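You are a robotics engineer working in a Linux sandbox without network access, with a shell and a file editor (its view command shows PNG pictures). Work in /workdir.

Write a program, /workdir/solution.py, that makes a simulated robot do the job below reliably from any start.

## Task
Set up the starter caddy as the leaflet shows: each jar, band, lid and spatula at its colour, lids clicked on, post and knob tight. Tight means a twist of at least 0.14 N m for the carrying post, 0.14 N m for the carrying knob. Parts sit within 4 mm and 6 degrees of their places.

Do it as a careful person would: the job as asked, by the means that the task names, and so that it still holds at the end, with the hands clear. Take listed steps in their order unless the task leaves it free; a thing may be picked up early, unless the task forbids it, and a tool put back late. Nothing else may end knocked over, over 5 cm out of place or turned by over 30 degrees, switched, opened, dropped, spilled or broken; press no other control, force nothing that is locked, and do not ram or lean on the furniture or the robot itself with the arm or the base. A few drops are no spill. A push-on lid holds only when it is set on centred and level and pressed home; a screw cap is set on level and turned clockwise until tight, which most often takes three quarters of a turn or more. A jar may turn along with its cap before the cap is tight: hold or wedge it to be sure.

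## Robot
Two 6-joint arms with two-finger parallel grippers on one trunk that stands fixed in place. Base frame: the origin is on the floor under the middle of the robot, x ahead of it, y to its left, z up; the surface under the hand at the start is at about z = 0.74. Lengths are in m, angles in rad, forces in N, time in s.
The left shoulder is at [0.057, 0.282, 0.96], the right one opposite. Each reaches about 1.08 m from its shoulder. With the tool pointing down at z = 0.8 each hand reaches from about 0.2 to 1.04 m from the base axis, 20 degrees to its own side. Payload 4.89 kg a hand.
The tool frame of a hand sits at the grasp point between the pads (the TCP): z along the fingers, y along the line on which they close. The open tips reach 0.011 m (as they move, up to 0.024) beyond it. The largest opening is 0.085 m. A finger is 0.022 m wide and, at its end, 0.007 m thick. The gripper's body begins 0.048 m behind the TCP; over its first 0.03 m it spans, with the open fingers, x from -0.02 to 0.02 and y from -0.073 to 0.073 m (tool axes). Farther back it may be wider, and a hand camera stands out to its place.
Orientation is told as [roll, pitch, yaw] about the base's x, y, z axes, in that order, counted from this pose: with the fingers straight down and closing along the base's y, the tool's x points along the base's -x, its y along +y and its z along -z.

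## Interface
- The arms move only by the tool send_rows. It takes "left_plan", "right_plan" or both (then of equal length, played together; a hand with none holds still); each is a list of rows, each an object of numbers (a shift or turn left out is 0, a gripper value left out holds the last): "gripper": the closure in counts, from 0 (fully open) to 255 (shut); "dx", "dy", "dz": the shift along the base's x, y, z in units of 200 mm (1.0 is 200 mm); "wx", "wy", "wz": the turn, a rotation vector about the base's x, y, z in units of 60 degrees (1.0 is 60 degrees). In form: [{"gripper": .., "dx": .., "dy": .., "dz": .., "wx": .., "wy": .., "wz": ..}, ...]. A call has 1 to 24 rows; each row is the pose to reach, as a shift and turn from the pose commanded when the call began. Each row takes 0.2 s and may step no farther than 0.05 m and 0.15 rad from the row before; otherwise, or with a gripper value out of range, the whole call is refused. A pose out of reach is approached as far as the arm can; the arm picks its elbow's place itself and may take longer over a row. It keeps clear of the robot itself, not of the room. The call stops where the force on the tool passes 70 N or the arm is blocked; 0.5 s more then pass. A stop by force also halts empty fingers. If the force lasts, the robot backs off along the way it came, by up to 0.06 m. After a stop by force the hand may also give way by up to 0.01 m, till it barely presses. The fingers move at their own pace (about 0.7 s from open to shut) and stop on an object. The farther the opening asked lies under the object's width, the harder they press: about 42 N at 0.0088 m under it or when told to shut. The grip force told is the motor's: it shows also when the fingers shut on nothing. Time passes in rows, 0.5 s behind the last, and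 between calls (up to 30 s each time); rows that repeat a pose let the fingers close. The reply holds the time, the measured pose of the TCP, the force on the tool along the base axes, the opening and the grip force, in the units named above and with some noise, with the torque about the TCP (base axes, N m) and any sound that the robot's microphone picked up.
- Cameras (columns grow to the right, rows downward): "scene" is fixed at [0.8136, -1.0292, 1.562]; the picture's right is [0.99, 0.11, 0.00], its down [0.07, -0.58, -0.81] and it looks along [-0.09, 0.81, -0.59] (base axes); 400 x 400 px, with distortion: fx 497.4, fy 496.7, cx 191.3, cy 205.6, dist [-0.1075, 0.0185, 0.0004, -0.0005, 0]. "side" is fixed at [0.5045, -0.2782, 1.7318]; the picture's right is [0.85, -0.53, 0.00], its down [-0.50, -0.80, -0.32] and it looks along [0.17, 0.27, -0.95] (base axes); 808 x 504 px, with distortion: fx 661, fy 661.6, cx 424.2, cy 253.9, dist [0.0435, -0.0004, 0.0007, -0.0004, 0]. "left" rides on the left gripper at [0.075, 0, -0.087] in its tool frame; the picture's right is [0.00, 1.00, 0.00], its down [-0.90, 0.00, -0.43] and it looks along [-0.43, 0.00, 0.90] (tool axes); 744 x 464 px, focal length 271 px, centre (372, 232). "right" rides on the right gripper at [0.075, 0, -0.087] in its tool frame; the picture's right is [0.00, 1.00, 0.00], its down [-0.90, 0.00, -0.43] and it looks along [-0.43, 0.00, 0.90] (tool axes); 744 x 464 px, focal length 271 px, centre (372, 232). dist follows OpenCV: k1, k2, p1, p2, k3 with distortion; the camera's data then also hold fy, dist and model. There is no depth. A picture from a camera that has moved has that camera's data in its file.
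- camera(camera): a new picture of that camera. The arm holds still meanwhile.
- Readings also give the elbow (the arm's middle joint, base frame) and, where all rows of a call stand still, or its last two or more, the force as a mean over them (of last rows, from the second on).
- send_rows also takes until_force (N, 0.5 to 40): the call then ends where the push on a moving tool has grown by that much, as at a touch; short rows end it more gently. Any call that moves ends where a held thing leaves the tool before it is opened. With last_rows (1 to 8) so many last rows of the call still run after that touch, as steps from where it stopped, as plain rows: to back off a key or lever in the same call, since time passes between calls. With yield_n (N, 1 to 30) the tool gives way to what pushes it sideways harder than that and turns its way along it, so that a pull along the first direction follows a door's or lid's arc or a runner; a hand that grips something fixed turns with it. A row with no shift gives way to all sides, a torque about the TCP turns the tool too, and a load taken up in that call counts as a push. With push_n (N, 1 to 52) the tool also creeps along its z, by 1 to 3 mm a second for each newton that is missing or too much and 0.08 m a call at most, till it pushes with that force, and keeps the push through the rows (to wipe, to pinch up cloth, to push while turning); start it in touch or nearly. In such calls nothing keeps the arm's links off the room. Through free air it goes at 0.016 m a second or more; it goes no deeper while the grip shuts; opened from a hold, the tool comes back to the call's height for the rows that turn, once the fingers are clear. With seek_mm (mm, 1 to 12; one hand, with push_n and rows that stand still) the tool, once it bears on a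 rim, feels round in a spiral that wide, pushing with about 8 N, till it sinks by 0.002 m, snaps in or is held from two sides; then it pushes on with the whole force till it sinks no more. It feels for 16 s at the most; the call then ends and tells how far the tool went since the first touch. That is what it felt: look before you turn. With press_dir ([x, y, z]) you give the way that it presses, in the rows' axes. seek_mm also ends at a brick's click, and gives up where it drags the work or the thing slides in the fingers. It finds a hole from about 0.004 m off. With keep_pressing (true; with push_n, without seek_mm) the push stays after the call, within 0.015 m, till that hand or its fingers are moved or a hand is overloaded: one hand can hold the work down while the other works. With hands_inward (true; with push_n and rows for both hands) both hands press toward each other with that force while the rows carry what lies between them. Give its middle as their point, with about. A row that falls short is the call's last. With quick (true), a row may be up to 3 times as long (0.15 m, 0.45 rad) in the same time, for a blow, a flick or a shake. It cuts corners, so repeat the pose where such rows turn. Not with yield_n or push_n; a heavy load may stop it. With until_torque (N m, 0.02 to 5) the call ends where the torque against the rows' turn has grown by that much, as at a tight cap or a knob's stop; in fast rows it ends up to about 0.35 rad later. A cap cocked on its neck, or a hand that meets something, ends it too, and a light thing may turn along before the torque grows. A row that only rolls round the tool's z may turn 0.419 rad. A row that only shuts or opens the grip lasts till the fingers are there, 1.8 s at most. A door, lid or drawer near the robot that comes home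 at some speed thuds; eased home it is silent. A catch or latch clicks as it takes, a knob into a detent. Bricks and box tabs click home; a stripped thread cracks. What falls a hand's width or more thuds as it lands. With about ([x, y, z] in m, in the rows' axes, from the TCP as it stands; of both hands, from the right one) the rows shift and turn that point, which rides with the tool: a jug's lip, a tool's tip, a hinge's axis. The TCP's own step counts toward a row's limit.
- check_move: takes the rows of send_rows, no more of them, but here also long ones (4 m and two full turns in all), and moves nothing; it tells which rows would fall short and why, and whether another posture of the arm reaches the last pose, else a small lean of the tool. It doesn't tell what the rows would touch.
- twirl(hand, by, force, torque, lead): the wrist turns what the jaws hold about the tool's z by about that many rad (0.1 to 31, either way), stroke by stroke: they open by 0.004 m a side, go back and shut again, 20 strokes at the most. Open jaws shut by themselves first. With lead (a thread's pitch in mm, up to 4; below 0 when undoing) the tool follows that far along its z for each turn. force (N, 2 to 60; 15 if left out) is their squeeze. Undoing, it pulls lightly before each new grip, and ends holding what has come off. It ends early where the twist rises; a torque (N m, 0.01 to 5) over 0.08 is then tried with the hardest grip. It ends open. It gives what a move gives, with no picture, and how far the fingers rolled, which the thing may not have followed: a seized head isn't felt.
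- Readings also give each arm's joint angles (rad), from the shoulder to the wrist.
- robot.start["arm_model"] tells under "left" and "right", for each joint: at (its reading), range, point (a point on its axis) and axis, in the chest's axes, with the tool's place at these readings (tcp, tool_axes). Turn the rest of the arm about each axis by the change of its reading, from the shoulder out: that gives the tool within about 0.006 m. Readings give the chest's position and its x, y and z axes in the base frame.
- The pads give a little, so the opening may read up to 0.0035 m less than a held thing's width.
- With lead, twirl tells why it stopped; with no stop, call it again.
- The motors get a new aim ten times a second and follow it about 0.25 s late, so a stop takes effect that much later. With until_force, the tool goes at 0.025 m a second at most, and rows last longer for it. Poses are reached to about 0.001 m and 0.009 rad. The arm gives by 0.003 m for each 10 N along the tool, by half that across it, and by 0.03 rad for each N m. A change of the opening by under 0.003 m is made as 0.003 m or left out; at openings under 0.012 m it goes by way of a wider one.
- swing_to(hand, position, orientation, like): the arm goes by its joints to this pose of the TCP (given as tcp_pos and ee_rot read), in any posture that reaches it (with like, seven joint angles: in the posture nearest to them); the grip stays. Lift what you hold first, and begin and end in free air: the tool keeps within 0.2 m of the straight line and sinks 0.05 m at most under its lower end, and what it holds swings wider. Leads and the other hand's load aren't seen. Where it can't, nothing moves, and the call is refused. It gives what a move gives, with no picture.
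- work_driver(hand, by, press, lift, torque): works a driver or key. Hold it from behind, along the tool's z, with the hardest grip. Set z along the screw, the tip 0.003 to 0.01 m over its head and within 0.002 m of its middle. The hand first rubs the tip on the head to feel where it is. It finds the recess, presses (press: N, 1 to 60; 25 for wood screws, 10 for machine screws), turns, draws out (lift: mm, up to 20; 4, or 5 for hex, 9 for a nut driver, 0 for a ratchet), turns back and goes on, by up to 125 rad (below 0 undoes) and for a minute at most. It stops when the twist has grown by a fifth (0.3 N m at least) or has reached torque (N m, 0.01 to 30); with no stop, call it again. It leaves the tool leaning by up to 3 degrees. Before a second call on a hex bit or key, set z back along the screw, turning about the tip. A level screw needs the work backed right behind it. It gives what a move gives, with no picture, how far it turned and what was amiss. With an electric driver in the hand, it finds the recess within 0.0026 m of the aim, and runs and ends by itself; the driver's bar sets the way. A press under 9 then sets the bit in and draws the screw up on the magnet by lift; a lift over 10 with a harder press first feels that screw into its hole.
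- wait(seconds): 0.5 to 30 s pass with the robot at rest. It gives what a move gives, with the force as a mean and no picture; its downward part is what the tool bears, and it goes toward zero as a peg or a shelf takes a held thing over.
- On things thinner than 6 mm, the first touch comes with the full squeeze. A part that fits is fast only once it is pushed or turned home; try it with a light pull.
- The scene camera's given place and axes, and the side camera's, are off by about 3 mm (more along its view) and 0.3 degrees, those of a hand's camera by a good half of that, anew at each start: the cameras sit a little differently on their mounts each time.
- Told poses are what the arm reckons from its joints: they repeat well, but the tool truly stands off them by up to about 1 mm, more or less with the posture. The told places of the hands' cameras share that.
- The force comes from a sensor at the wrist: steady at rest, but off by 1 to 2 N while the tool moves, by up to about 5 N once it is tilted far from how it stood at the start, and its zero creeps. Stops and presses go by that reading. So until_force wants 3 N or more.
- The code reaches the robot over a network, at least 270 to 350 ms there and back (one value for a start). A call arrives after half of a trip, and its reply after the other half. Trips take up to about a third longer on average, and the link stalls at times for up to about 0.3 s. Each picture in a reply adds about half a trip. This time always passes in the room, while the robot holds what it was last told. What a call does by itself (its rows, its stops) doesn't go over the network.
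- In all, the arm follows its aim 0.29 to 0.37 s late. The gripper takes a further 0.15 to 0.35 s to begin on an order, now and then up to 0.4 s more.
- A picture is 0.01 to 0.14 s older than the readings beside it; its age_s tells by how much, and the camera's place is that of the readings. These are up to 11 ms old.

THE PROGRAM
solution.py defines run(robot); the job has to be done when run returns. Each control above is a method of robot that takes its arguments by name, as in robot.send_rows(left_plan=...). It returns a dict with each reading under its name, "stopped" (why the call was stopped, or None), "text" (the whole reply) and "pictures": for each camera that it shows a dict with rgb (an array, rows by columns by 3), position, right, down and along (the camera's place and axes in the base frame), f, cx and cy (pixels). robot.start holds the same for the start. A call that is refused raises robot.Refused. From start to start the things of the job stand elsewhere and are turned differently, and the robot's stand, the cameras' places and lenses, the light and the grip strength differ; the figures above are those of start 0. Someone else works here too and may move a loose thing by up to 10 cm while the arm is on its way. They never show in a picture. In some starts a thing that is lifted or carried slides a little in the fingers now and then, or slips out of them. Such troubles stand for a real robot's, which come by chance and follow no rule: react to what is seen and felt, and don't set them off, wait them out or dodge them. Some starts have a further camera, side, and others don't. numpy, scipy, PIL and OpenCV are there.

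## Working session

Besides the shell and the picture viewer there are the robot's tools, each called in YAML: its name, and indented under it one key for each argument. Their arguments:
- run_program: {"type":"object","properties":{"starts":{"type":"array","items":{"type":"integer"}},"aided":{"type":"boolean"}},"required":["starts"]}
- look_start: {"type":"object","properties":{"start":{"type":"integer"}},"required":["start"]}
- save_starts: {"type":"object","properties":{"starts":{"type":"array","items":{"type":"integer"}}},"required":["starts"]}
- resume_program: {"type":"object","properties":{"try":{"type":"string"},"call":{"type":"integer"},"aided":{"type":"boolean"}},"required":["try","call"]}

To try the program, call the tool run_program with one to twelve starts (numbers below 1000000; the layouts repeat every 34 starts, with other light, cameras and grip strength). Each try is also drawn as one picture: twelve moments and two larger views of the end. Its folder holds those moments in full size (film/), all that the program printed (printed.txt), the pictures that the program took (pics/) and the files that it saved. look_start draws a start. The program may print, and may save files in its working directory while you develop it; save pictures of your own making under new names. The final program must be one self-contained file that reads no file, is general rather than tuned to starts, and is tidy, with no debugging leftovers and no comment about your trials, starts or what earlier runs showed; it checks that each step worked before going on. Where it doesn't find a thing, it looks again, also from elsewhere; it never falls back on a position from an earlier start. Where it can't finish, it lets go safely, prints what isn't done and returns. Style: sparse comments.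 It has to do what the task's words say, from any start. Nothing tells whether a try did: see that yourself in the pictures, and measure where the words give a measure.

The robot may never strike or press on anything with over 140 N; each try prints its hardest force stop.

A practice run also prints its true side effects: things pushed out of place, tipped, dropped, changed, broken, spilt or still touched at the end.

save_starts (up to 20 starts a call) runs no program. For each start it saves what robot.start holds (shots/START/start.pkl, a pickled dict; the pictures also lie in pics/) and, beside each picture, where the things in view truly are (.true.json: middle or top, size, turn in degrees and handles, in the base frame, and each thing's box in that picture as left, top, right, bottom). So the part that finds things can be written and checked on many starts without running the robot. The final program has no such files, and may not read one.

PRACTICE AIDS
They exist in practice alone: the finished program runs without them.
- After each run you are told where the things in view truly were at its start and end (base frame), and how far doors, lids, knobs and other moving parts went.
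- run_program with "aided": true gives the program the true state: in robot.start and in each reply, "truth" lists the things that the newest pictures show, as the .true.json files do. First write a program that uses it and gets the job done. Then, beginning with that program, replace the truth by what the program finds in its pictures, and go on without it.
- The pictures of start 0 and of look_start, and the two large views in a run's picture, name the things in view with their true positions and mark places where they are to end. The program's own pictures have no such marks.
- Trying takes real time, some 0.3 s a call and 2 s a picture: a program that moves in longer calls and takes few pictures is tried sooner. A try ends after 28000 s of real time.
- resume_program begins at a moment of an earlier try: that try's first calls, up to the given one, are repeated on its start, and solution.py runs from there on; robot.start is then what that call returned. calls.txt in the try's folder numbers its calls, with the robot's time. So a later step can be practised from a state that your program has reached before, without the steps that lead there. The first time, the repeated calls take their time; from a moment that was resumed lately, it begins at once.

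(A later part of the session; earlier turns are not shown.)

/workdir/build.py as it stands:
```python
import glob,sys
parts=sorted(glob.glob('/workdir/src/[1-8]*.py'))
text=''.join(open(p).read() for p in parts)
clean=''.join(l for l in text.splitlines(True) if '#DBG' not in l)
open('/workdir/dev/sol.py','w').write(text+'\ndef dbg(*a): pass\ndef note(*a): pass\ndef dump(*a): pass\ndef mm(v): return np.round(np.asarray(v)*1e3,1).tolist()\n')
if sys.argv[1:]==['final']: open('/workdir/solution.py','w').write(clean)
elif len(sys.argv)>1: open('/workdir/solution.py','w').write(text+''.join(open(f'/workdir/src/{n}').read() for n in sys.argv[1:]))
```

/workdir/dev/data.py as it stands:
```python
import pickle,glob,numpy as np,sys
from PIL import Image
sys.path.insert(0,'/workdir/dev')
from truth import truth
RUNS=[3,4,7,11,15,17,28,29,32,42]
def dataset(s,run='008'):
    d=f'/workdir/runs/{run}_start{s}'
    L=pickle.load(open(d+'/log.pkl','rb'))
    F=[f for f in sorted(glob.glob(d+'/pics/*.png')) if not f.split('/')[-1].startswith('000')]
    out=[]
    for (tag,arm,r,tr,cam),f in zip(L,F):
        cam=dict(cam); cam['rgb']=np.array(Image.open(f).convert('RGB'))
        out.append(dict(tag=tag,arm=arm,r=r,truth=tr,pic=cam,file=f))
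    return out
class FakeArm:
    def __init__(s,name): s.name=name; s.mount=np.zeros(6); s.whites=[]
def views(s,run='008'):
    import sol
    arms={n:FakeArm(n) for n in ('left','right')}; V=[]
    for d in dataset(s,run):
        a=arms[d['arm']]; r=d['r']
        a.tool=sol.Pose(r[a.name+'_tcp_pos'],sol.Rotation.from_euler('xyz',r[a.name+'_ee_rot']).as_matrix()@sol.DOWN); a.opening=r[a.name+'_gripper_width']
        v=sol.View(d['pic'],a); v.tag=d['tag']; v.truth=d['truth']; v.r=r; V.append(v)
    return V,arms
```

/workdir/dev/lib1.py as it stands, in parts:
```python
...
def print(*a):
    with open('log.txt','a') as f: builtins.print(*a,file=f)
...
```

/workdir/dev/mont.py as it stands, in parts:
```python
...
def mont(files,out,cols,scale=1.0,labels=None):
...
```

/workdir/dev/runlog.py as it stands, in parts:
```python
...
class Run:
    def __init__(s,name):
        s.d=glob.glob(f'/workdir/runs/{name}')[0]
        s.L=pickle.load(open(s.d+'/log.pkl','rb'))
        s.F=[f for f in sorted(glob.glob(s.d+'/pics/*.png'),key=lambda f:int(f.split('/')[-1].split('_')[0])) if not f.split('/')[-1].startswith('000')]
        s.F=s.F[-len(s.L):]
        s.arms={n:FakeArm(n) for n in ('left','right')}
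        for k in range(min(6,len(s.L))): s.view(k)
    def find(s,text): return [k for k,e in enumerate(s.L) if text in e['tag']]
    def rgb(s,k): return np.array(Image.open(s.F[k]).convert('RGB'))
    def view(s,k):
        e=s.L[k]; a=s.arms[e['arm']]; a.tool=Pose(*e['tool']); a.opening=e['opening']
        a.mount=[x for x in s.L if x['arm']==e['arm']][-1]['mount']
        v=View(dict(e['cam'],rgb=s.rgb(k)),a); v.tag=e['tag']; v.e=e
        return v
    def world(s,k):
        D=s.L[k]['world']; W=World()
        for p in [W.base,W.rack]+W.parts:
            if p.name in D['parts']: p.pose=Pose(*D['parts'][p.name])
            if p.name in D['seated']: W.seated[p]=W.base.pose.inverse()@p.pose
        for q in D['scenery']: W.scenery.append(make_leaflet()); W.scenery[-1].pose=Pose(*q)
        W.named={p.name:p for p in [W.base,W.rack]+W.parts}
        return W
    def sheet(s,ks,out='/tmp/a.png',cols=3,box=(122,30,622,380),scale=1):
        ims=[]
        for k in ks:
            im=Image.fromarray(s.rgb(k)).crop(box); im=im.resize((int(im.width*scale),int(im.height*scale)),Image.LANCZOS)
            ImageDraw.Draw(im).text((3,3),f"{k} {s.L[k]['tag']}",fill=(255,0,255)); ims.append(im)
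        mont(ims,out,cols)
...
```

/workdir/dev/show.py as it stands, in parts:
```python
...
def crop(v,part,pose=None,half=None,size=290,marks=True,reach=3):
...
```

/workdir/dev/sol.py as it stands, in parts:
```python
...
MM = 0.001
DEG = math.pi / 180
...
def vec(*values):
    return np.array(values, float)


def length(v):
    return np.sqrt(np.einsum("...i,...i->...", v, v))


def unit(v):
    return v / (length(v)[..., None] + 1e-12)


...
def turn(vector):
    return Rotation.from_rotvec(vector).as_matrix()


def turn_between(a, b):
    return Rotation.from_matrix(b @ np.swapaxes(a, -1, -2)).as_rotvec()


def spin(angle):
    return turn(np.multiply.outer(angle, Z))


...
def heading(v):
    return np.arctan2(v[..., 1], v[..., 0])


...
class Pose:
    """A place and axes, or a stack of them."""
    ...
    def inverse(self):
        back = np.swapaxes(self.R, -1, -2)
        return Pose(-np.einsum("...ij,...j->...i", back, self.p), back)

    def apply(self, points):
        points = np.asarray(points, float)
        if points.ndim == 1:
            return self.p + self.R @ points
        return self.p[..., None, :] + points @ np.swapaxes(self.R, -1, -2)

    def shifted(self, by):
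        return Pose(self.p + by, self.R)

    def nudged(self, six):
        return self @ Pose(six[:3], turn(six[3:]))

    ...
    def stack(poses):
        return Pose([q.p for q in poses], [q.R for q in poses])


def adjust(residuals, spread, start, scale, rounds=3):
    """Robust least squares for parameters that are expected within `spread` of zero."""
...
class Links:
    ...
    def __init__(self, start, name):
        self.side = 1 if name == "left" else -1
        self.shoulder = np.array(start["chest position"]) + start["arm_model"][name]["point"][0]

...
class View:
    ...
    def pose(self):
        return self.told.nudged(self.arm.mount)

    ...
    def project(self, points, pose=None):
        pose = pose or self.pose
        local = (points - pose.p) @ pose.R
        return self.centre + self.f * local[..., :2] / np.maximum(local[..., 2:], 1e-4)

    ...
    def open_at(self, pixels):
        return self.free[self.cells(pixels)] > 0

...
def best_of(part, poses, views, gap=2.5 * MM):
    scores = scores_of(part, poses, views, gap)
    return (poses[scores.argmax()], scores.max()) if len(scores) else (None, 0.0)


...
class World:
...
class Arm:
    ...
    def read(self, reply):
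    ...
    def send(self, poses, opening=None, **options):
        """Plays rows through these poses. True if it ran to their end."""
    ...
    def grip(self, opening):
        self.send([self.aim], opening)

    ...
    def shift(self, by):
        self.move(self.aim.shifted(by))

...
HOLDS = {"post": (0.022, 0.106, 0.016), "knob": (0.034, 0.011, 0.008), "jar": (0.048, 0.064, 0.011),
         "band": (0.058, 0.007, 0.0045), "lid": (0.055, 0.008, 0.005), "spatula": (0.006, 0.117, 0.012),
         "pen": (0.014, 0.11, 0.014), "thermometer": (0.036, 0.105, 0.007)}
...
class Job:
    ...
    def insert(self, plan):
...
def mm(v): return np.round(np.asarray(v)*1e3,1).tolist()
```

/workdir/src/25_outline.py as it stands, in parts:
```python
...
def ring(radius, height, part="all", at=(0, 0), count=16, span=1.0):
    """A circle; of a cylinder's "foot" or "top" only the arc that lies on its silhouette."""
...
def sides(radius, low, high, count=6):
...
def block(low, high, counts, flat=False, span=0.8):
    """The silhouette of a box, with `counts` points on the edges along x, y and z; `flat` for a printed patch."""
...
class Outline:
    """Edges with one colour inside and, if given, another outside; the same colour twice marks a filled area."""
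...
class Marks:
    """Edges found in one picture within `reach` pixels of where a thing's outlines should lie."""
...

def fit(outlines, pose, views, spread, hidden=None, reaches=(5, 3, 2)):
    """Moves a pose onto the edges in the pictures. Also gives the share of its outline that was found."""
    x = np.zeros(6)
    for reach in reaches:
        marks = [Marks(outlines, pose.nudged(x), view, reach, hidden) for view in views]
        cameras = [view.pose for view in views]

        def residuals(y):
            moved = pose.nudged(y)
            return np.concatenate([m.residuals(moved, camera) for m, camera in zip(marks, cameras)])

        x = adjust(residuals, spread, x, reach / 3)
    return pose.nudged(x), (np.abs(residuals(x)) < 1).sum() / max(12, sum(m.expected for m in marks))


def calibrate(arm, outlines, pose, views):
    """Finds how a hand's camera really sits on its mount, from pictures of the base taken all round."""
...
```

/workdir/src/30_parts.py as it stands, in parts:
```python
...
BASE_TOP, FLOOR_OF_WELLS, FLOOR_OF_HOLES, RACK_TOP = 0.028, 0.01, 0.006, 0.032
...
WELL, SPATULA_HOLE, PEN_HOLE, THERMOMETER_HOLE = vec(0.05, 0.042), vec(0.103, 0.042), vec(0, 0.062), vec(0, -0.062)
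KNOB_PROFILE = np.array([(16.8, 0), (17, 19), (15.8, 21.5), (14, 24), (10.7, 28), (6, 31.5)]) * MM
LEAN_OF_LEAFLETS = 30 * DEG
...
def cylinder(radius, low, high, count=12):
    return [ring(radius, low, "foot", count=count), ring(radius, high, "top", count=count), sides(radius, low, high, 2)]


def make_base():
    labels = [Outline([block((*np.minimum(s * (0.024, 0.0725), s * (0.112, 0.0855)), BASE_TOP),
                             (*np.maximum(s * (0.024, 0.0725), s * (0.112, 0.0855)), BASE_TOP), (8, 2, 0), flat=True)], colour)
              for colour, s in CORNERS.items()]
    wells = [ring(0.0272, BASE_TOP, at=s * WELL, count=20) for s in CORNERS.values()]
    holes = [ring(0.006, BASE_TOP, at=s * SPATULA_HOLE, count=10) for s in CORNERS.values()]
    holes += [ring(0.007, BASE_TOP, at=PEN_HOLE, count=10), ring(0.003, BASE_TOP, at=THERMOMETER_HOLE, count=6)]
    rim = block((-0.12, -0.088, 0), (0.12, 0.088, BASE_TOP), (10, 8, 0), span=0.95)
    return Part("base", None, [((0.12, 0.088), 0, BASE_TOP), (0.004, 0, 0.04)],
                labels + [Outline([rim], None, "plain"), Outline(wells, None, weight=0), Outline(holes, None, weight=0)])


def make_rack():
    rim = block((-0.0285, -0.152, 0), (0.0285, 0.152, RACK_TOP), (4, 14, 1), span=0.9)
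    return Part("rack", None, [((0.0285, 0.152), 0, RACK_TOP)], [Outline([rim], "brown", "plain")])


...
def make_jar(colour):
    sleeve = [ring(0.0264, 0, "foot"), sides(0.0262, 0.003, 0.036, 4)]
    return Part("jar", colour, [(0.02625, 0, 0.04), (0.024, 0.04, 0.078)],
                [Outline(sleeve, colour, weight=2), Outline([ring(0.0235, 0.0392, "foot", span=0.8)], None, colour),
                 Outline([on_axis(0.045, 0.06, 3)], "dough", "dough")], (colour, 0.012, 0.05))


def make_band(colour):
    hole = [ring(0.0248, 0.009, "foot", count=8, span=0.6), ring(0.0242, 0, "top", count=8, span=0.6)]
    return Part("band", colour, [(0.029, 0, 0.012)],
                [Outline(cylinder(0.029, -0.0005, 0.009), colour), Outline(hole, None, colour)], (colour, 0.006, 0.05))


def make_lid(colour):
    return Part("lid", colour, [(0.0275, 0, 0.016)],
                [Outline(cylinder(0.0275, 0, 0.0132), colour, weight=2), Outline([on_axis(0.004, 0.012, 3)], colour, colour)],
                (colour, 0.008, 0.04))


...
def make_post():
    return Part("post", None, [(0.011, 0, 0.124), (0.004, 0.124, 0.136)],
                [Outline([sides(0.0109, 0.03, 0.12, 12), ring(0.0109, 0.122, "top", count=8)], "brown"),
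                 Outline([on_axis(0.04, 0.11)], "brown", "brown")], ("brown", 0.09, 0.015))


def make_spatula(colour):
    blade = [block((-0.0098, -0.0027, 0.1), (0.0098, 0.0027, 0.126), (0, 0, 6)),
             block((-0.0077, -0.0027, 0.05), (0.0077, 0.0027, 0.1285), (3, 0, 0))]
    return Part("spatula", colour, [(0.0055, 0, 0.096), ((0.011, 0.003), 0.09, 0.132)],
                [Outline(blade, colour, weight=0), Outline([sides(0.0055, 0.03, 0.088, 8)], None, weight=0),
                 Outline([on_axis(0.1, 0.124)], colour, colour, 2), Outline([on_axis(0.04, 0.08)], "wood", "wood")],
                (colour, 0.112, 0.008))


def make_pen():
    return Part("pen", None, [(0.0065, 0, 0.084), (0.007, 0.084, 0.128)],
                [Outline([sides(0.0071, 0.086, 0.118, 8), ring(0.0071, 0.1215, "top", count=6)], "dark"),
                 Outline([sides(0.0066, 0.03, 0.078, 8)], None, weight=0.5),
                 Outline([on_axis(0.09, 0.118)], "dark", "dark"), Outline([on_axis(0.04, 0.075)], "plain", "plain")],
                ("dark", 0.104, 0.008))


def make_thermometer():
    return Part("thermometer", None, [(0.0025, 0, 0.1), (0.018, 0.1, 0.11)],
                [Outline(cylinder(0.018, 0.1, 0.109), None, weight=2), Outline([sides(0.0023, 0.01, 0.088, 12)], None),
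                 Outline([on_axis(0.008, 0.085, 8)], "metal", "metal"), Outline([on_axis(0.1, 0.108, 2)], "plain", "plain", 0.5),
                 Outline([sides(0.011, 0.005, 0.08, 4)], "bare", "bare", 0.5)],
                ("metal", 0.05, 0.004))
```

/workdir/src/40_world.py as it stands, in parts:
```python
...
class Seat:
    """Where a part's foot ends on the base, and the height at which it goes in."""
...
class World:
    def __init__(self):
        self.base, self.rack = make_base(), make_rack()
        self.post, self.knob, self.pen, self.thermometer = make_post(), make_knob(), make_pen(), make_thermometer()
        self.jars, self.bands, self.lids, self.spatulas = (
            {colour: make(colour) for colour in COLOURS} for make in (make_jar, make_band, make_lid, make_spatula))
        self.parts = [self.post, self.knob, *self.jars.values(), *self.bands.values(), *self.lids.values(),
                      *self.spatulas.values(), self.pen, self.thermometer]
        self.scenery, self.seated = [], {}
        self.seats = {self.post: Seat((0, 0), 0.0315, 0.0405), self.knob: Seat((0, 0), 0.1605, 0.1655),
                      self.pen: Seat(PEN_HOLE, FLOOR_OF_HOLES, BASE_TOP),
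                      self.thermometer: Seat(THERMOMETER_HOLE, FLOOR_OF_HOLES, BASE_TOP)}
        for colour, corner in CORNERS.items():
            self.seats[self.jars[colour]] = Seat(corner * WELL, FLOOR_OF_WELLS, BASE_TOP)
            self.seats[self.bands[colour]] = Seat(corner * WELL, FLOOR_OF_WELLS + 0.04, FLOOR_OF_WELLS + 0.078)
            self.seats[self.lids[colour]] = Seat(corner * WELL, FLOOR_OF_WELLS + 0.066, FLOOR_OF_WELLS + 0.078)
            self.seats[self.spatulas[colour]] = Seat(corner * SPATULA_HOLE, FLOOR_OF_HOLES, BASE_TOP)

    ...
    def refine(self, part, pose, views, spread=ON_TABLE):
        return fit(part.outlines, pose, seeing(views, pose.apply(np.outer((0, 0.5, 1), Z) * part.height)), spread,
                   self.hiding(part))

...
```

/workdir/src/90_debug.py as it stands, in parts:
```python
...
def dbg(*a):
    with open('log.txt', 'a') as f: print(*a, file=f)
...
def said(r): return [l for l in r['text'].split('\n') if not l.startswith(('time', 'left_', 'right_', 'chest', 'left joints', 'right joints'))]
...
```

```bash
cd /workdir; python - <<'E'
p='src/30_parts.py'; s=open(p).read()
s=s.replace("KNOB_PROFILE = np.array([(16.8, 0), (17, 19), (15.8, 21.5), (14, 24), (10.7, 28), (6, 31.5)]) * MM","KNOB_PROFILE = np.array([(16.9, 2.8), (17, 21), (16.6, 22.5), (14.8, 25.3), (12.7, 28.1), (6, 31.5)]) * MM")
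s=s.replace("block((-0.0285, -0.152, 0), (0.0285, 0.152, RACK_TOP)","block((-0.028, -0.152, 0), (0.028, 0.152, RACK_TOP)").replace("((0.0285, 0.152), 0, RACK_TOP)","((0.028, 0.152), 0, RACK_TOP)")
s=s.replace('ring(0.0264, 0, "foot"), sides(0.0262, 0.003, 0.036, 4)','ring(0.0264, 0.0012, "foot"), sides(0.0262, 0.004, 0.036, 4)')
s=s.replace('ring(0.0235, 0.0392, "foot", span=0.8)','ring(0.0225, 0.0395, "foot", span=0.8)')
s=s.replace('ring(0.0248, 0.009, "foot", count=8, span=0.6), ring(0.0242, 0, "top", count=8, span=0.6)','ring(0.0243, 0.0103, "foot", count=8, span=0.6), ring(0.0243, 0.0013, "top", count=8, span=0.6)')
s=s.replace("cylinder(0.029, -0.0005, 0.009)","cylinder(0.0291, 0.0012, 0.0106)").replace("cylinder(0.0275, 0, 0.0132)","cylinder(0.0274, 0.0004, 0.015)")
s=s.replace('''[Outline([sides(0.0109, 0.03, 0.12, 12), ring(0.0109, 0.122, "top", count=8)], "brown"),''','''[Outline([sides(0.0109, 0.035, 0.12, 12), ring(0.0109, 0.1236, "top", count=8)], "brown"), shaft_end(0.0109),''')
s=s.replace('''    blade = [block((-0.0098, -0.0027, 0.1), (0.0098, 0.0027, 0.126), (0, 0, 6)),
             block((-0.0077, -0.0027, 0.05), (0.0077, 0.0027, 0.1285), (3, 0, 0))]''','''    blade = [block((-0.0103, -0.0027, 0.102), (0.0103, 0.0027, 0.128), (0, 0, 6)),
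             block((-0.0077, -0.0027, 0.05), (0.0077, 0.0027, 0.131), (3, 0, 0))]''')
s=s.replace("Outline([sides(0.0055, 0.03, 0.088, 8)], None, weight=0),","Outline([sides(0.0055, 0.03, 0.088, 8)], None, weight=0), shaft_end(0.0055),")
s=s.replace('''sides(0.0071, 0.086, 0.118, 8), ring(0.0071, 0.1215, "top", count=6)], "dark"),''','''sides(0.007, 0.088, 0.122, 8), ring(0.007, 0.1263, "top", count=6)], "dark"), shaft_end(0.0065),''')
s=s.replace('''Outline([sides(0.0023, 0.01, 0.088, 12)], None),
''','''Outline([sides(0.0023, 0.01, 0.088, 12)], None),
                 shaft_end(0.0023),
''')
s=s.replace('''def make_base():''','''def shaft_end(radius):
    return Outline([ring(radius, 0, "foot", count=6, span=0.6), sides(radius, 0.003, 0.025, 4)], None, weight=0)


def make_base():''')
open(p,'w').write(s)
p='src/40_world.py'; s=open(p).read()
s=s.replace("Seat((0, 0), 0.1605, 0.1655)","Seat((0, 0), 0.1608, 0.1655)").replace("FLOOR_OF_WELLS + 0.066, FLOOR","FLOOR_OF_WELLS + 0.0663, FLOOR")
open(p,'w').write(s)
p='src/25_outline.py'; s=open(p).read()
s=s.replace('''def fit(outlines, pose, views, spread, hidden=None, reaches=(5, 3, 2)):
    """Moves a pose onto the edges in the pictures. Also gives the share of its outline that was found."""
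    x = np.zeros(6)
    for reach in reaches:
        marks = [Marks(outlines, pose.nudged(x), view, reach, hidden) for view in views]
        cameras = [view.pose for view in views]

        def residuals(y):
            moved = pose.nudged(y)
            return np.concatenate([m.residuals(moved, camera) for m, camera in zip(marks, cameras)])

        x = adjust(residuals, spread, x, reach / 3)
    return pose.nudged(x), (np.abs(residuals(x)) < 1).sum() / max(12, sum(m.expected for m in marks))
''','''def fit(outlines, pose, views, spread, hidden=None, pivot=None, reaches=(5, 3, 2)):
    """Moves a pose onto the edges in the pictures, by about `spread` in the axes of `pivot`.

    Also gives the share of the outline that was found."""
    pivot = pivot or pose
    x, local, cameras = np.zeros(6), pivot.inverse() @ pose, [view.pose for view in views]

    def residuals(y):
        moved = pivot.nudged(y) @ local
        return np.concatenate([np.zeros(0)] + [m.residuals(moved, camera) for m, camera in zip(marks, cameras)])

    for reach in reaches:
        marks = [Marks(outlines, pivot.nudged(x) @ local, view, reach, hidden) for view in views]
        x = adjust(residuals, spread, x, reach / 3)
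    return pivot.nudged(x) @ local, (np.abs(residuals(x)) < 1).sum() / max(12, sum(m.expected for m in marks))
''')
open(p,'w').write(s)
E
python build.py
cat >> dev/runlog.py <<'E'
E
python - <<'E'
p='/workdir/dev/runlog.py'; s=open(p).read()
s=s.replace('''        for k in range(min(6,len(s.L))): s.view(k)
''','''        s.mounts={n:[x for x in s.L if x['arm']==n][-1]['mount'] for n in s.arms if any(x['arm']==n for x in s.L)}
        for k in range(min(6,len(s.L))): s.view(k)
    def recalibrate(s):
        W=s.world(14)
        for n,a in s.arms.items():
            V=[s.view(k) for k in s.find('calib') if s.L[k]['arm']==n]
            calibrate(a,W.base.outlines,W.base.pose,V); s.mounts[n]=a.mount
        return s
''').replace("a.mount=[x for x in s.L if x['arm']==e['arm']][-1]['mount']","a.mount=s.mounts[e['arm']]")
open(p,'w').write(s)
E
cat > /tmp/t.py <<'E'
import sys;sys.path.insert(0,'dev')
from runlog import *
ims=[]
for name in ('010_start1','010_start2','010_start5','010_start29'):
    r=Run(name).recalibrate()
    for k in r.find('sight'):
        if 'sight2' in r.L[k]['tag']: continue
        W=r.world(k); part=W.named[r.L[k]['tag'][6:]]; v=r.view(k)
        if part.kind=='post':
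            k+=1; pose,q=W.refine(part,part.pose,[v,r.view(k)],vec(0.002,0.002,0,0,0,0))
        else: pose,q=W.refine(part,r.world(k+1).named[part.name].pose.shifted(0*Z) if 0 else part.pose,[v])
        # predicted in-hand from the corrected sighting
        old=Pose(*r.L[k+1]['in_hand']); lifted=Pose(*r.L[k+1]['tool']); 
        out=[]
        for j in (k+1,k+2):
            u=r.view(j); hold=HOLDS[part.kind][1]*Z
            p0=u.tool@old; pivot=Pose(p0.apply(hold),u.tool.R)
            p1,q1=fit(part.outlines,p0,[u],vec(0.003,0.001,0.0003,0.002,0.01,0),None,pivot)
            out.append((mm((p1.p-p0.p)@u.tool.R),mm(turn_between(p0.R,p1.R)@u.tool.R[:,1]),round(q1,2)))
            if name=='010_start1' and j==k+2: ims.append(crop(u,part,p1,size=300))
        print(name[4:],part.name,round(q,2),*out)
mont(ims,'/tmp/a.png',4)
E
python /tmp/t.py
```

```text
start1 post 0.73 ([0.1, 1.3, -0.4], 4.0, np.float64(0.83)) ([-0.4, 1.4, -0.2], 1.6, np.float64(0.69))
start1 knob 0.92 ([0.0, 0.2, -0.1], 1.3, np.float64(0.75)) ([0.7, 0.5, -0.1], 0.7, np.float64(0.47))
start1 blue jar 0.5 ([-0.6, 0.3, -0.2], -22.1, np.float64(0.82)) ([-1.4, -0.3, 0.0], 5.7, np.float64(0.5))
start1 green jar 0.62 ([-0.6, 0.0, 0.3], -19.4, np.float64(0.85)) ([-0.4, 0.4, -0.1], 2.7, np.float64(0.85))
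start1 yellow jar 0.9 ([1.8, -0.2, 0.0], 6.4, np.float64(0.8)) ([1.8, 0.2, 0.1], 16.3, np.float64(0.9))
start1 red jar 0.48 ([-0.3, 0.3, -0.1], -9.9, np.float64(0.57)) ([-0.7, 0.1, 0.0], 1.4, np.float64(0.9))
start1 blue band 0.82 ([-0.9, 0.1, -0.0], -9.9, np.float64(0.87)) ([-0.8, 0.7, -0.1], -7.2, np.float64(0.95))
start1 green band 0.89 ([0.1, 0.7, -0.0], -6.4, np.float64(0.97)) ([0.2, -0.5, -0.0], 0.9, np.float64(0.27))
start1 yellow band 0.75 ([-0.1, -0.1, -0.1], -6.4, np.float64(0.8)) ([-0.0, -0.3, 0.0], -3.8, np.float64(0.82))
start1 red band 0.84 ([0.0, 0.3, 0.1], -7.3, np.float64(0.88)) ([-0.6, -0.2, 0.0], -4.1, np.float64(0.8))
start1 blue lid 0.93 ([-0.7, 0.6, 0.2], 3.7, np.float64(0.95)) ([-0.2, 0.0, 0.2], 5.1, np.float64(0.86))
start2 post 0.72 ([-0.8, -0.2, -0.2], 3.5, np.float64(0.59)) ([-0.0, -0.2, -0.3], 5.7, np.float64(0.88))
start2 knob 0.94 ([0.3, 0.2, -0.0], 0.8, np.float64(0.86)) ([-0.2, -0.1, -0.1], 0.9, np.float64(0.39))
start2 blue jar 0.35 ([-0.5, 0.3, -0.1], -17.9, np.float64(0.7)) ([-1.2, -0.9, -0.0], -0.7, np.float64(0.5))
start5 post 0.72 ([-0.4, 0.8, -0.2], 4.4, np.float64(0.67)) ([-0.1, 0.5, -0.1], 1.9, np.float64(0.91))
start5 knob 0.96 ([0.2, 0.1, -0.1], 1.4, np.float64(0.8)) ([0.2, 0.4, -0.0], 0.1, np.float64(0.27))
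start5 blue jar 0.55 ([-0.6, 0.1, -0.2], -25.8, np.float64(0.85)) ([-1.0, 0.3, 0.0], 4.5, np.float64(0.57))
start29 post 0.48 ([0.2, 0.1, -0.1], 3.4, np.float64(0.87)) ([0.2, 1.0, -0.0], 2.1, np.float64(0.71))
start29 knob 0.88 ([0.7, 0.0, -0.1], 0.7, np.float64(0.84)) ([0.6, 0.1, -0.0], 0.5, np.float64(0.81))
start29 blue jar 0.8 ([-0.4, 0.3, -0.1], 2.7, np.float64(0.85)) ([-0.1, 1.0, -0.0], 0.5, np.float64(0.98))
```

View /tmp/a.png

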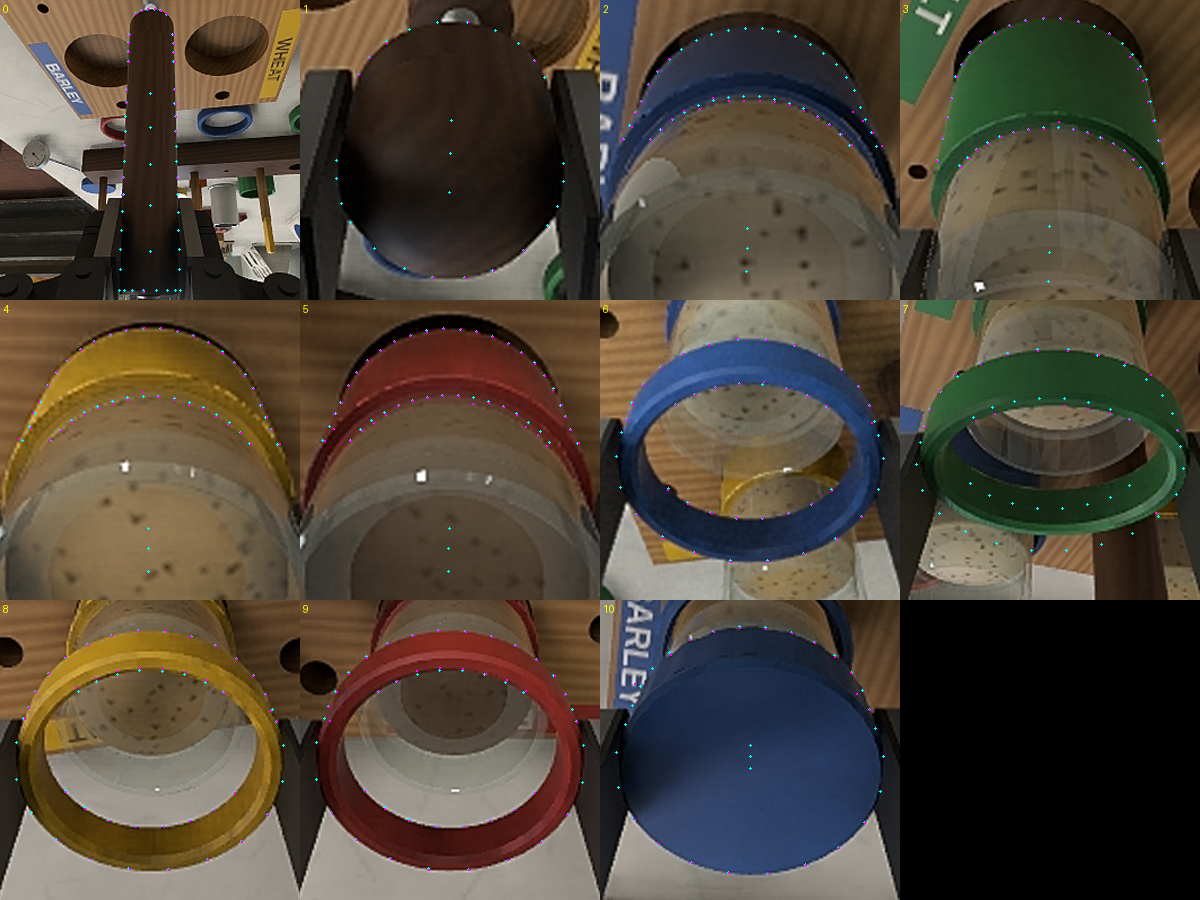

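```bash
cd /workdir; cat > /tmp/t.py <<'E'
import sys;sys.path.insert(0,'dev')
from runlog import *
r=Run('010_start1').recalibrate()
P=[]
for k,e in enumerate(r.L):
    u,_,v=np.linalg.svd(np.array([e['cam'][n] for n in ('right','down','along')],float).T)
    m=Pose(*e['tool']).inverse()@Pose(e['cam']['position'],u@v)
    if k==0: m0=m; print(m.p,m.R, e['cam'])
    if k%2==0 or 'over' in e['tag']: print(k,e['tag'],e['arm'][0],mm(m.p-m0.p),mm(turn_between(m0.R,m.R)),e['cam'].get('age_s'))
k=r.find('over green band')[0]; W=r.world(k); part=W.named['green band']; u=r.view(k)
p0=part.pose; pivot=Pose(p0.apply(0.007*Z),u.tool.R); loc=pivot.inverse()@p0
G=np.array([(x,0,z,a) for x in np.arange(-10,11,1)*MM for z in np.arange(-10,11,1)*MM for a in np.arange(-24,25,3)*DEG])
poses=pivot@Pose(G[:,:3],turn(G[:,3:]*Y))@loc
p1,sc=best_of(part,poses,[u],1.5*MM)
p1,q=fit(part.outlines,p1,[u],vec(0.003,0.001,0.003,0.01,0.1,0),None,Pose(p1.apply(0.007*Z),u.tool.R))
print(sc,q,mm((p1.apply(0.007*Z)-p0.apply(0.007*Z))@u.tool.R),turn_between(p0.R,p1.R)@u.tool.R/DEG, u.tool.R.round(2))
E
python /tmp/t.py; grep -n "" runs/010_start1/calls.txt | sed -n '1,12p;225,250p' | cut -c1-150
```

```text
[ 0.07432565  0.0004     -0.08724883] [[ 4.15272519e-04 -9.03834326e-01 -4.27882388e-01]
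 [ 9.99999254e-01  8.66912629e-04 -8.60687875e-04]
 [ 1.14885589e-03 -4.27881711e-01  9.03834012e-01]] {'position': array([0.4056, 0.2508, 1.187 ]), 'right': array([-4.0e-04,  1.0e+00, -1.1e-03]), 'down': array([9.030e-01, 9.000e-04, 4.297e-01]), 'along': array([ 4.297e-01, -9.000e-04, -9.030e-01]), 'f': 271.1, 'cx': 372.0, 'cy': 232.0, 'age_s': 0.023}
0 survey l [0.0, 0.0, 0.0] [0.0, 0.0, 0.0] 0.023
2 survey l [0.7, 0.7, 0.7] [1.6, -2.0, -1.2] 0.041
4 survey r [2.1, -0.0, 0.1] [-0.4, -2.6, 1.1] 0.049
6 calib l [1.7, -0.6, 0.5] [-2.4, -5.6, -1.2] 0.029
8 calib l [-0.0, 0.3, 0.2] [0.2, -1.0, 1.6] 0.035
10 calib r [0.9, -1.0, -0.3] [-0.8, -2.2, -0.7] 0.036
12 calib r [0.8, 0.7, 0.3] [-2.4, -2.6, 1.0] 0.055
14 sight post l [1.6, 0.7, 0.1] [-1.6, -4.9, -1.3] 0.048
16 lifted post l [1.2, 0.7, 0.3] [-0.1, -2.5, -0.7] 0.033
17 over post l [0.9, 0.7, 0.5] [-0.3, -2.8, -1.0] 0.033
18 done post l [-0.1, -0.9, 0.6] [-2.5, -0.2, -0.1] 0.041
20 lifted knob l [-0.1, -0.0, 0.4] [0.3, -2.7, -0.9] 0.022
21 over knob l [0.3, 0.5, 0.5] [0.1, -1.2, 1.1] 0.046
22 done knob l [0.4, 0.5, 0.3] [0.5, -2.0, -1.1] 0.038
24 lifted blue jar l [0.2, 0.2, 0.5] [-0.4, -2.3, 0.3] 0.05
25 over blue jar l [0.1, 0.2, -0.0] [0.9, -1.8, 0.3] 0.046
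26 done blue jar l [0.2, 0.7, 0.3] [0.6, -1.0, 0.2] 0.045
28 lifted green jar l [-0.1, -0.1, 0.2] [-0.1, -0.2, -1.1] 0.025
29 over green jar l [0.3, 0.5, 0.4] [0.7, -2.2, 0.3] 0.025
30 done green jar l [0.5, 0.2, 0.6] [0.3, -1.2, 0.0] 0.029
32 lifted yellow jar l [0.0, -0.7, 0.7] [-1.3, -1.5, 0.3] 0.046
33 over yellow jar l [0.3, -0.4, 0.3] [-0.7, -1.8, -0.7] 0.052
34 done yellow jar l [-0.1, -0.6, 0.4] [-1.3, -2.3, -0.3] 0.028
36 lifted red jar l [-0.7, -0.7, 0.4] [-1.9, -0.2, -0.5] 0.042
37 over red jar l [-0.2, -0.4, 0.4] [-2.1, -0.7, 1.1] 0.051
38 done red jar l [-0.4, -0.7, 0.2] [-1.9, -0.7, -0.5] 0.04
40 lifted blue band r [1.4, -0.3, -0.0] [0.3, -2.1, -0.9] 0.024
41 over blue band r [1.4, -0.0, -0.1] [-2.2, -1.5, -0.7] 0.053
42 done blue band r [1.6, -0.2, -0.1] [-1.9, -1.3, -0.3] 0.046
44 lifted green band l [0.5, 0.5, 0.7] [-0.0, -2.9, -0.8] 0.045
45 over green band l [0.3, 0.3, 0.5] [-0.3, -1.8, 0.8] 0.036
46 done green band l [0.1, 0.0, 0.4] [0.4, -0.0, -1.8] 0.025
48 lifted yellow band l [-0.1, -0.4, 0.3] [-1.1, -1.2, -0.5] 0.051
49 over yellow band l [-0.1, -0.8, 0.5] [-2.9, -0.9, -0.5] 0.052
50 done yellow band l [-0.2, -0.5, 0.3] [-2.5, -0.8, -0.7] 0.048
52 lifted red band l [0.2, 0.1, 0.2] [-0.6, -1.0, 1.0] 0.025
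53 over red band l [-0.5, -0.5, 0.4] [-1.3, -1.4, 1.0] 0.032
54 done red band l [-0.1, -0.4, 0.3] [-1.3, -1.2, -0.2] 0.053
56 lifted blue lid l [-0.0, 0.3, 0.4] [-1.1, -1.3, -0.1] 0.026
57 over blue lid l [0.4, 0.0, 0.6] [0.7, -1.6, -0.3] 0.037
0.8632771145256661 0.7631578947368421 [3.3, 0.4, -2.0] [-5.07852029e-02  8.19920740e+00 -3.99688215e-03] [[-0.88  0.4   0.24]
 [ 0.39  0.92 -0.11]
 [-0.26 -0.   -0.96]]
1:1 3.0 s send_rows
2:2 6.0 s send_rows
3:3 6.4 s camera
4:4 9.3 s send_rows
5:5 9.7 s camera
6:6 12.5 s send_rows
7:7 12.8 s camera
8:8 17.1 s send_rows
9:9 20.2 s send_rows
10:10 20.6 s camera
11:11 23.6 s send_rows
12:12 24.1 s camera
225:225 664.6 s send_rows
226:226 665.0 s camera
227:227 669.9 s send_rows
228:228 674.9 s send_rows
229:229 675.2 s camera
230:230 676.7 s send_rows
231:231 679.4 s send_rows
232:232 680.6 s send_rows
233:233 681.8 s send_rows
234:234 683.0 s send_rows
235:235 684.2 s send_rows
236:236 686.1 s send_rows
237:237 687.3 s send_rows
238:238 687.7 s camera
239:239 689.7 s send_rows
240:240 692.5 s send_rows
241:241 694.6 s send_rows
242:242 695.0 s camera
243:243 696.5 s send_rows
244:244 697.8 s send_rows
245:245 699.0 s send_rows
246:246 704.8 s send_rows
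247:247 709.6 s send_rows
248:248 711.1 s send_rows
249:249 712.9 s send_rows
250:250 713.3 s camera
```

```bash
cd /workdir; grep -n twirl runs/010_start2/calls.txt; cat > src/91_exp.py <<'E'


def run(robot):
    world = World(); arm = Arm(robot, 'left', world)
    def base(r): return [t for t in robot.camera(camera='left')['truth'] if 'base' in t['name']][0]['yaw']
    dbg('start', mm(arm.tool.p), mm(arm.opening), base(0))
    for k in range(3):
        arm.read(robot.twirl(hand='left', by=31, force=10, lead=1.25)); arm.aim = arm.tool
        dbg('twirl', round(arm.reply['time']), mm(arm.tool.p), mm(arm.opening), said(arm.reply), base(0), arm.reply['left_joint angles'][-1])
        if arm.reply['stopped']: break
    arm.grip(0.02)
    dbg('gripped', mm(arm.opening), arm.force, arm.reply['left_wrist_torque'])
    for k in range(4):
        ok = arm.send([Pose(arm.aim.p, spin(-0.01 * j) @ arm.aim.R) for j in range(1, 25)], until_torque=0.2)
        dbg('turn', ok, round(heading(arm.tool.R[:, 0]), 3), arm.force, arm.reply['left_wrist_torque'], said(arm.reply), base(0))
        if not ok: break
    for k in range(10):
        ok = arm.send([Pose(arm.aim.p, spin(-0.01) @ arm.aim.R)] * 3)
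        dbg('step', ok, round(heading(arm.tool.R[:, 0]), 3), arm.force, arm.reply['left_wrist_torque'], said(arm.reply))
    dbg(base(0))
    arm.grip(0.05)
    arm.shift(0.06 * Z)
    for by in (0.1 * X, -0.012 * Z, 0.002 * Y, -0.001 * Y, 0.04 * Y):
        arm.shift(by); p = arm.tool; out = []
        for k in range(3):
            arm.read(robot.wait(seconds=0.5)); out += [mm(arm.tool.p - p.p), mm(turn_between(p.R, arm.tool.R))]
        dbg(mm(by), *out)
E
python build.py 90_debug.py 91_exp.py
```

```text
56:56 161.7 s twirl
57:57 207.8 s twirl
78:78 298.9 s twirl
79:79 343.8 s twirl
80:80 398.6 s twirl
81:81 434.7 s twirl
```

resume_program:
  try: "010_start2"
  call: 79
  aided: true

```text
start 2: the program ran to its end; ended at 486 s after 39 calls; force stops 0; side effects: none; picture: runs/011_start2/film.png
truly, at the start (base frame, m): caddy base middle [0.677, 0.013, 0.76], turned -41.0 degrees; rye starter jar middle [0.417, 0.033, 0.779], turned -97.0 degrees; level band middle [0.6, -0.14, 0.746], turned -64.0 degrees; jar spatula middle [0.819, -0.252, 0.812], turned -41.0 degrees; wheat starter jar middle [0.658, 0.24, 0.779], turned 117.0 degrees; level band middle [0.662, -0.223, 0.746], turned 104.0 degrees; jar spatula middle [0.902, -0.158, 0.812], turned -41.0 degrees; spelt starter jar middle [0.45, 0.129, 0.779], turned -137.0 degrees; level band middle [0.897, 0.003, 0.746], turned -153.0 degrees; jar spatula middle [0.763, -0.315, 0.812], turned -41.0 degrees; barley starter jar middle [0.558, 0.185, 0.779], turned -7.0 degrees; level band middle [0.767, -0.165, 0.746], turned 160.0 degrees; jar spatula middle [0.847, -0.221, 0.812], turned -41.0 degrees; long thermometer middle [0.872, -0.189, 0.801], turned -41.0 degrees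; marker pen middle [0.791, -0.284, 0.81], turned -41.0 degrees; jar lid middle [0.6, 0.347, 0.748], turned -65.0 degrees
truly, at the end (base frame, m): caddy base middle [0.675, 0.011, 0.76], turned -56.0 degrees; rye starter jar middle [0.417, 0.033, 0.779], turned -97.0 degrees; level band middle [0.6, -0.14, 0.746], turned -64.0 degrees; jar spatula middle [0.819, -0.252, 0.812], turned -41.0 degrees; wheat starter jar middle [0.658, 0.24, 0.779], turned 117.0 degrees; level band middle [0.662, -0.223, 0.746], turned 104.0 degrees; jar spatula middle [0.902, -0.158, 0.812], turned -41.0 degrees; spelt starter jar middle [0.45, 0.129, 0.779], turned -137.0 degrees; level band middle [0.897, 0.003, 0.746], turned -153.0 degrees; jar spatula middle [0.763, -0.315, 0.812], turned -41.0 degrees; barley starter jar middle [0.558, 0.185, 0.779], turned -7.0 degrees; level band middle [0.767, -0.165, 0.746], turned 160.0 degrees; jar spatula middle [0.847, -0.221, 0.812], turned -41.0 degrees; long thermometer middle [0.872, -0.189, 0.801], turned -41.0 degrees; marker pen middle [0.791, -0.284, 0.81], turned -41.0 degrees; jar lid middle [0.6, 0.347, 0.748], turned -65.0 degrees
```

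```bash
cd /workdir; cat runs/011_start2/log.txt | cut -c1-330
```

```text
start [675.0, 10.6, 925.5] 50.4 -43.0
twirl 435 [675.1, 11.0, 923.0] 49.6 ['fingers rolled: 14.277', 'strokes: 9', 'stopped: it turns too hard, or the strokes slip, at about 0.63 N m'] -56.0 2.367
gripped 33.6 [-0.1 -0.6  0.4] [0.12, -0.08, -0.02]
turn False -1.196 [ 0.1 -0.3  0.5] [0.03, 0.0, -0.02] ['stopped in row 4 (left hand): the torque grew by the amount asked; the commanded pose is now the measured one'] -56.0
step True -1.203 [-0.2 -0.4  0.6] [0.09, -0.02, -0.14] []
step True -1.212 [-0.4 -0.4  0.4] [0.07, -0.07, 0.06] []
step True -1.217 [-0.1 -0.5  0.6] [0.09, -0.08, 0.16] []
step True -1.222 [-0.5 -0.5  0.4] [0.06, -0.09, 0.17] []
step True -1.234 [-0.3 -0.9  0.3] [0.0, -0.04, 0.2] []
step True -1.247 [-0.4 -0.7  0.1] [-0.01, -0.03, 0.22] []
step True -1.253 [-0.3 -0.2  0.2] [0.04, -0.02, 0.16] []
step True -1.268 [-0.3 -0.1  0.2] [0.02, -0.01, 0.18] []
step True -1.273 [-0.2 -0.4  0.1] [0.05, -0.05, 0.2] []
step True -1.285 [-0.6 -0.5  0.2] [0.06, -0.05, 0.19] []
-56.0
[100.0, 0.0, 0.0] [-0.1, 0.1, 0.0] [-1.9, -0.6, -0.0] [-0.1, 0.1, 0.0] [-1.9, -0.6, -0.0] [-0.1, 0.1, 0.0] [-1.9, -0.6, -0.0]
[-0.0, -0.0, -12.0] [-0.1, 0.0, -0.3] [0.0, 0.0, 0.0] [-0.1, 0.0, -0.3] [0.0, 0.0, 0.0] [-0.1, 0.0, -0.3] [1.9, 0.6, 0.0]
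[0.0, 2.0, 0.0] [0.0, 0.0, 0.0] [1.9, 0.6, 0.0] [0.0, 0.0, 0.0] [0.0, 0.0, 0.0] [0.0, 0.0, 0.0] [0.0, 0.0, 0.0]
[-0.0, -1.0, -0.0] [0.0, 0.0, 0.0] [-1.9, -0.6, -0.0] [0.0, 0.0, 0.0] [-1.9, -0.6, -0.0] [0.0, 0.0, 0.0] [-1.9, -0.6, -0.0]
[0.0, 40.0, 0.0] [-0.1, -0.1, 0.7] [1.9, 0.6, 1.0] [-0.1, -0.1, 0.8] [1.9, 0.6, 1.0] [-0.1, -0.1, 0.8] [1.9, 0.6, 1.0]
```

View /workdir/runs/010_start1/film.png

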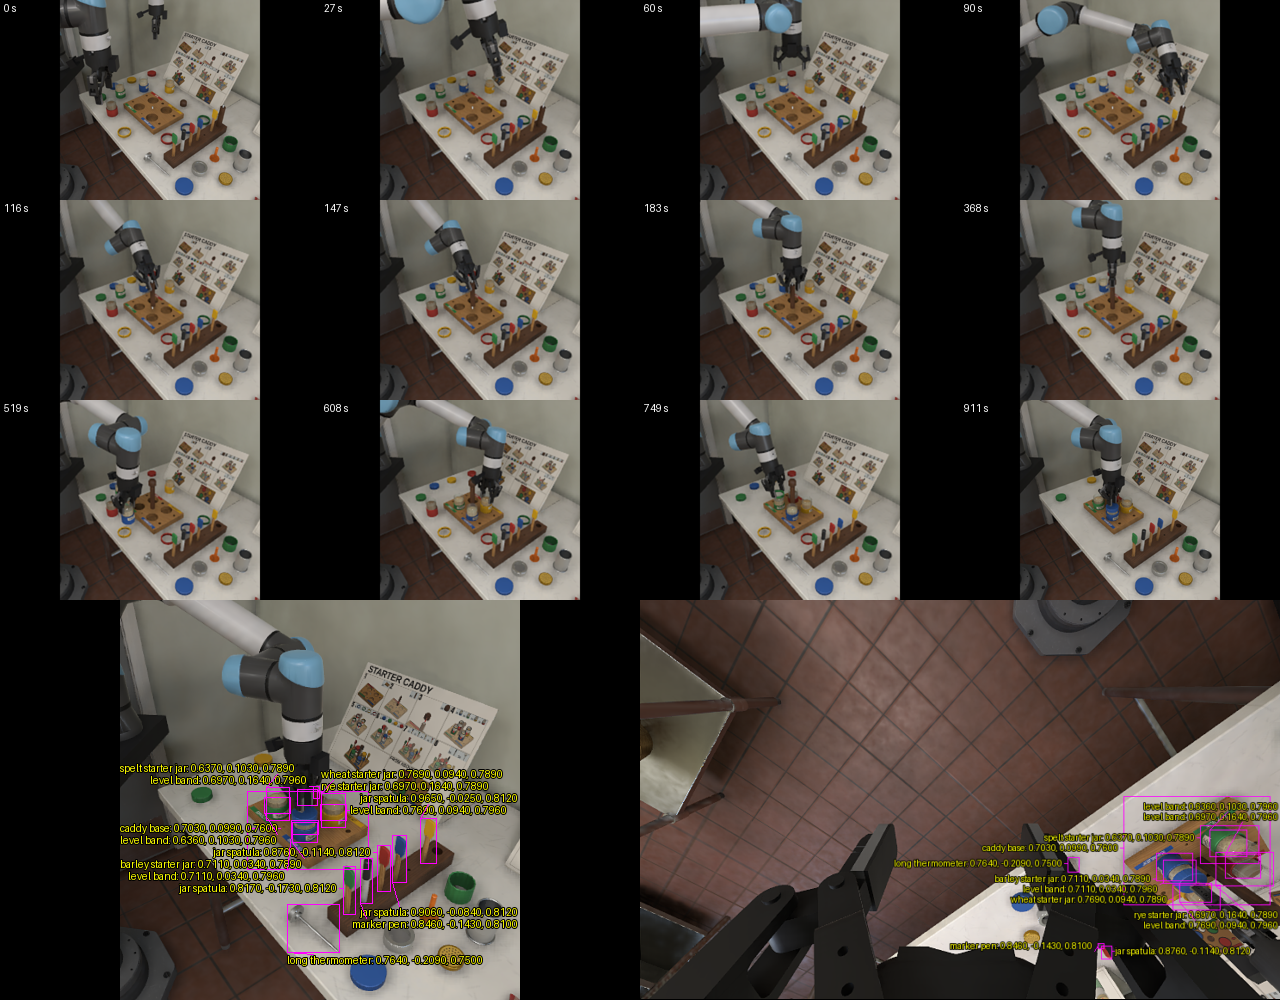

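```bash
cd /workdir; cat > /tmp/t.py <<'E'
import sys;sys.path.insert(0,'dev')
from runlog import *
# rectify the leaflet from all views of several runs, taking the sharpest per pixel
r=Run('010_start1').recalibrate(); W=r.world(14); Lf=W.scenery[0].pose
u,v=np.meshgrid(np.arange(-.215,.215,.0003),np.arange(.155,-.155,-.0003)); P=Lf.apply(np.stack([u,v,0*u],-1).reshape(-1,3)).reshape(*u.shape,3)
best=np.full(u.shape,9.);im=np.zeros(u.shape+(3,),np.uint8)
for k in range(len(r.L)):
    V=r.view(k); px=V.project(P).astype(np.float32); d=P-V.pose.p; c=length(d)/np.maximum(0.05,-unit(d)@Lf.R[:,2])
    ok=V.open_at(px)&(c<best)&(d@V.pose.R[:,2]>0.05)
    im[ok]=cv2.remap(V.rgb,px[...,0],px[...,1],cv2.INTER_CUBIC)[ok]; best[ok]=c[ok]
Image.fromarray(im).save('/tmp/a.png')
E
python /tmp/t.py
```

```text
(no output)
```

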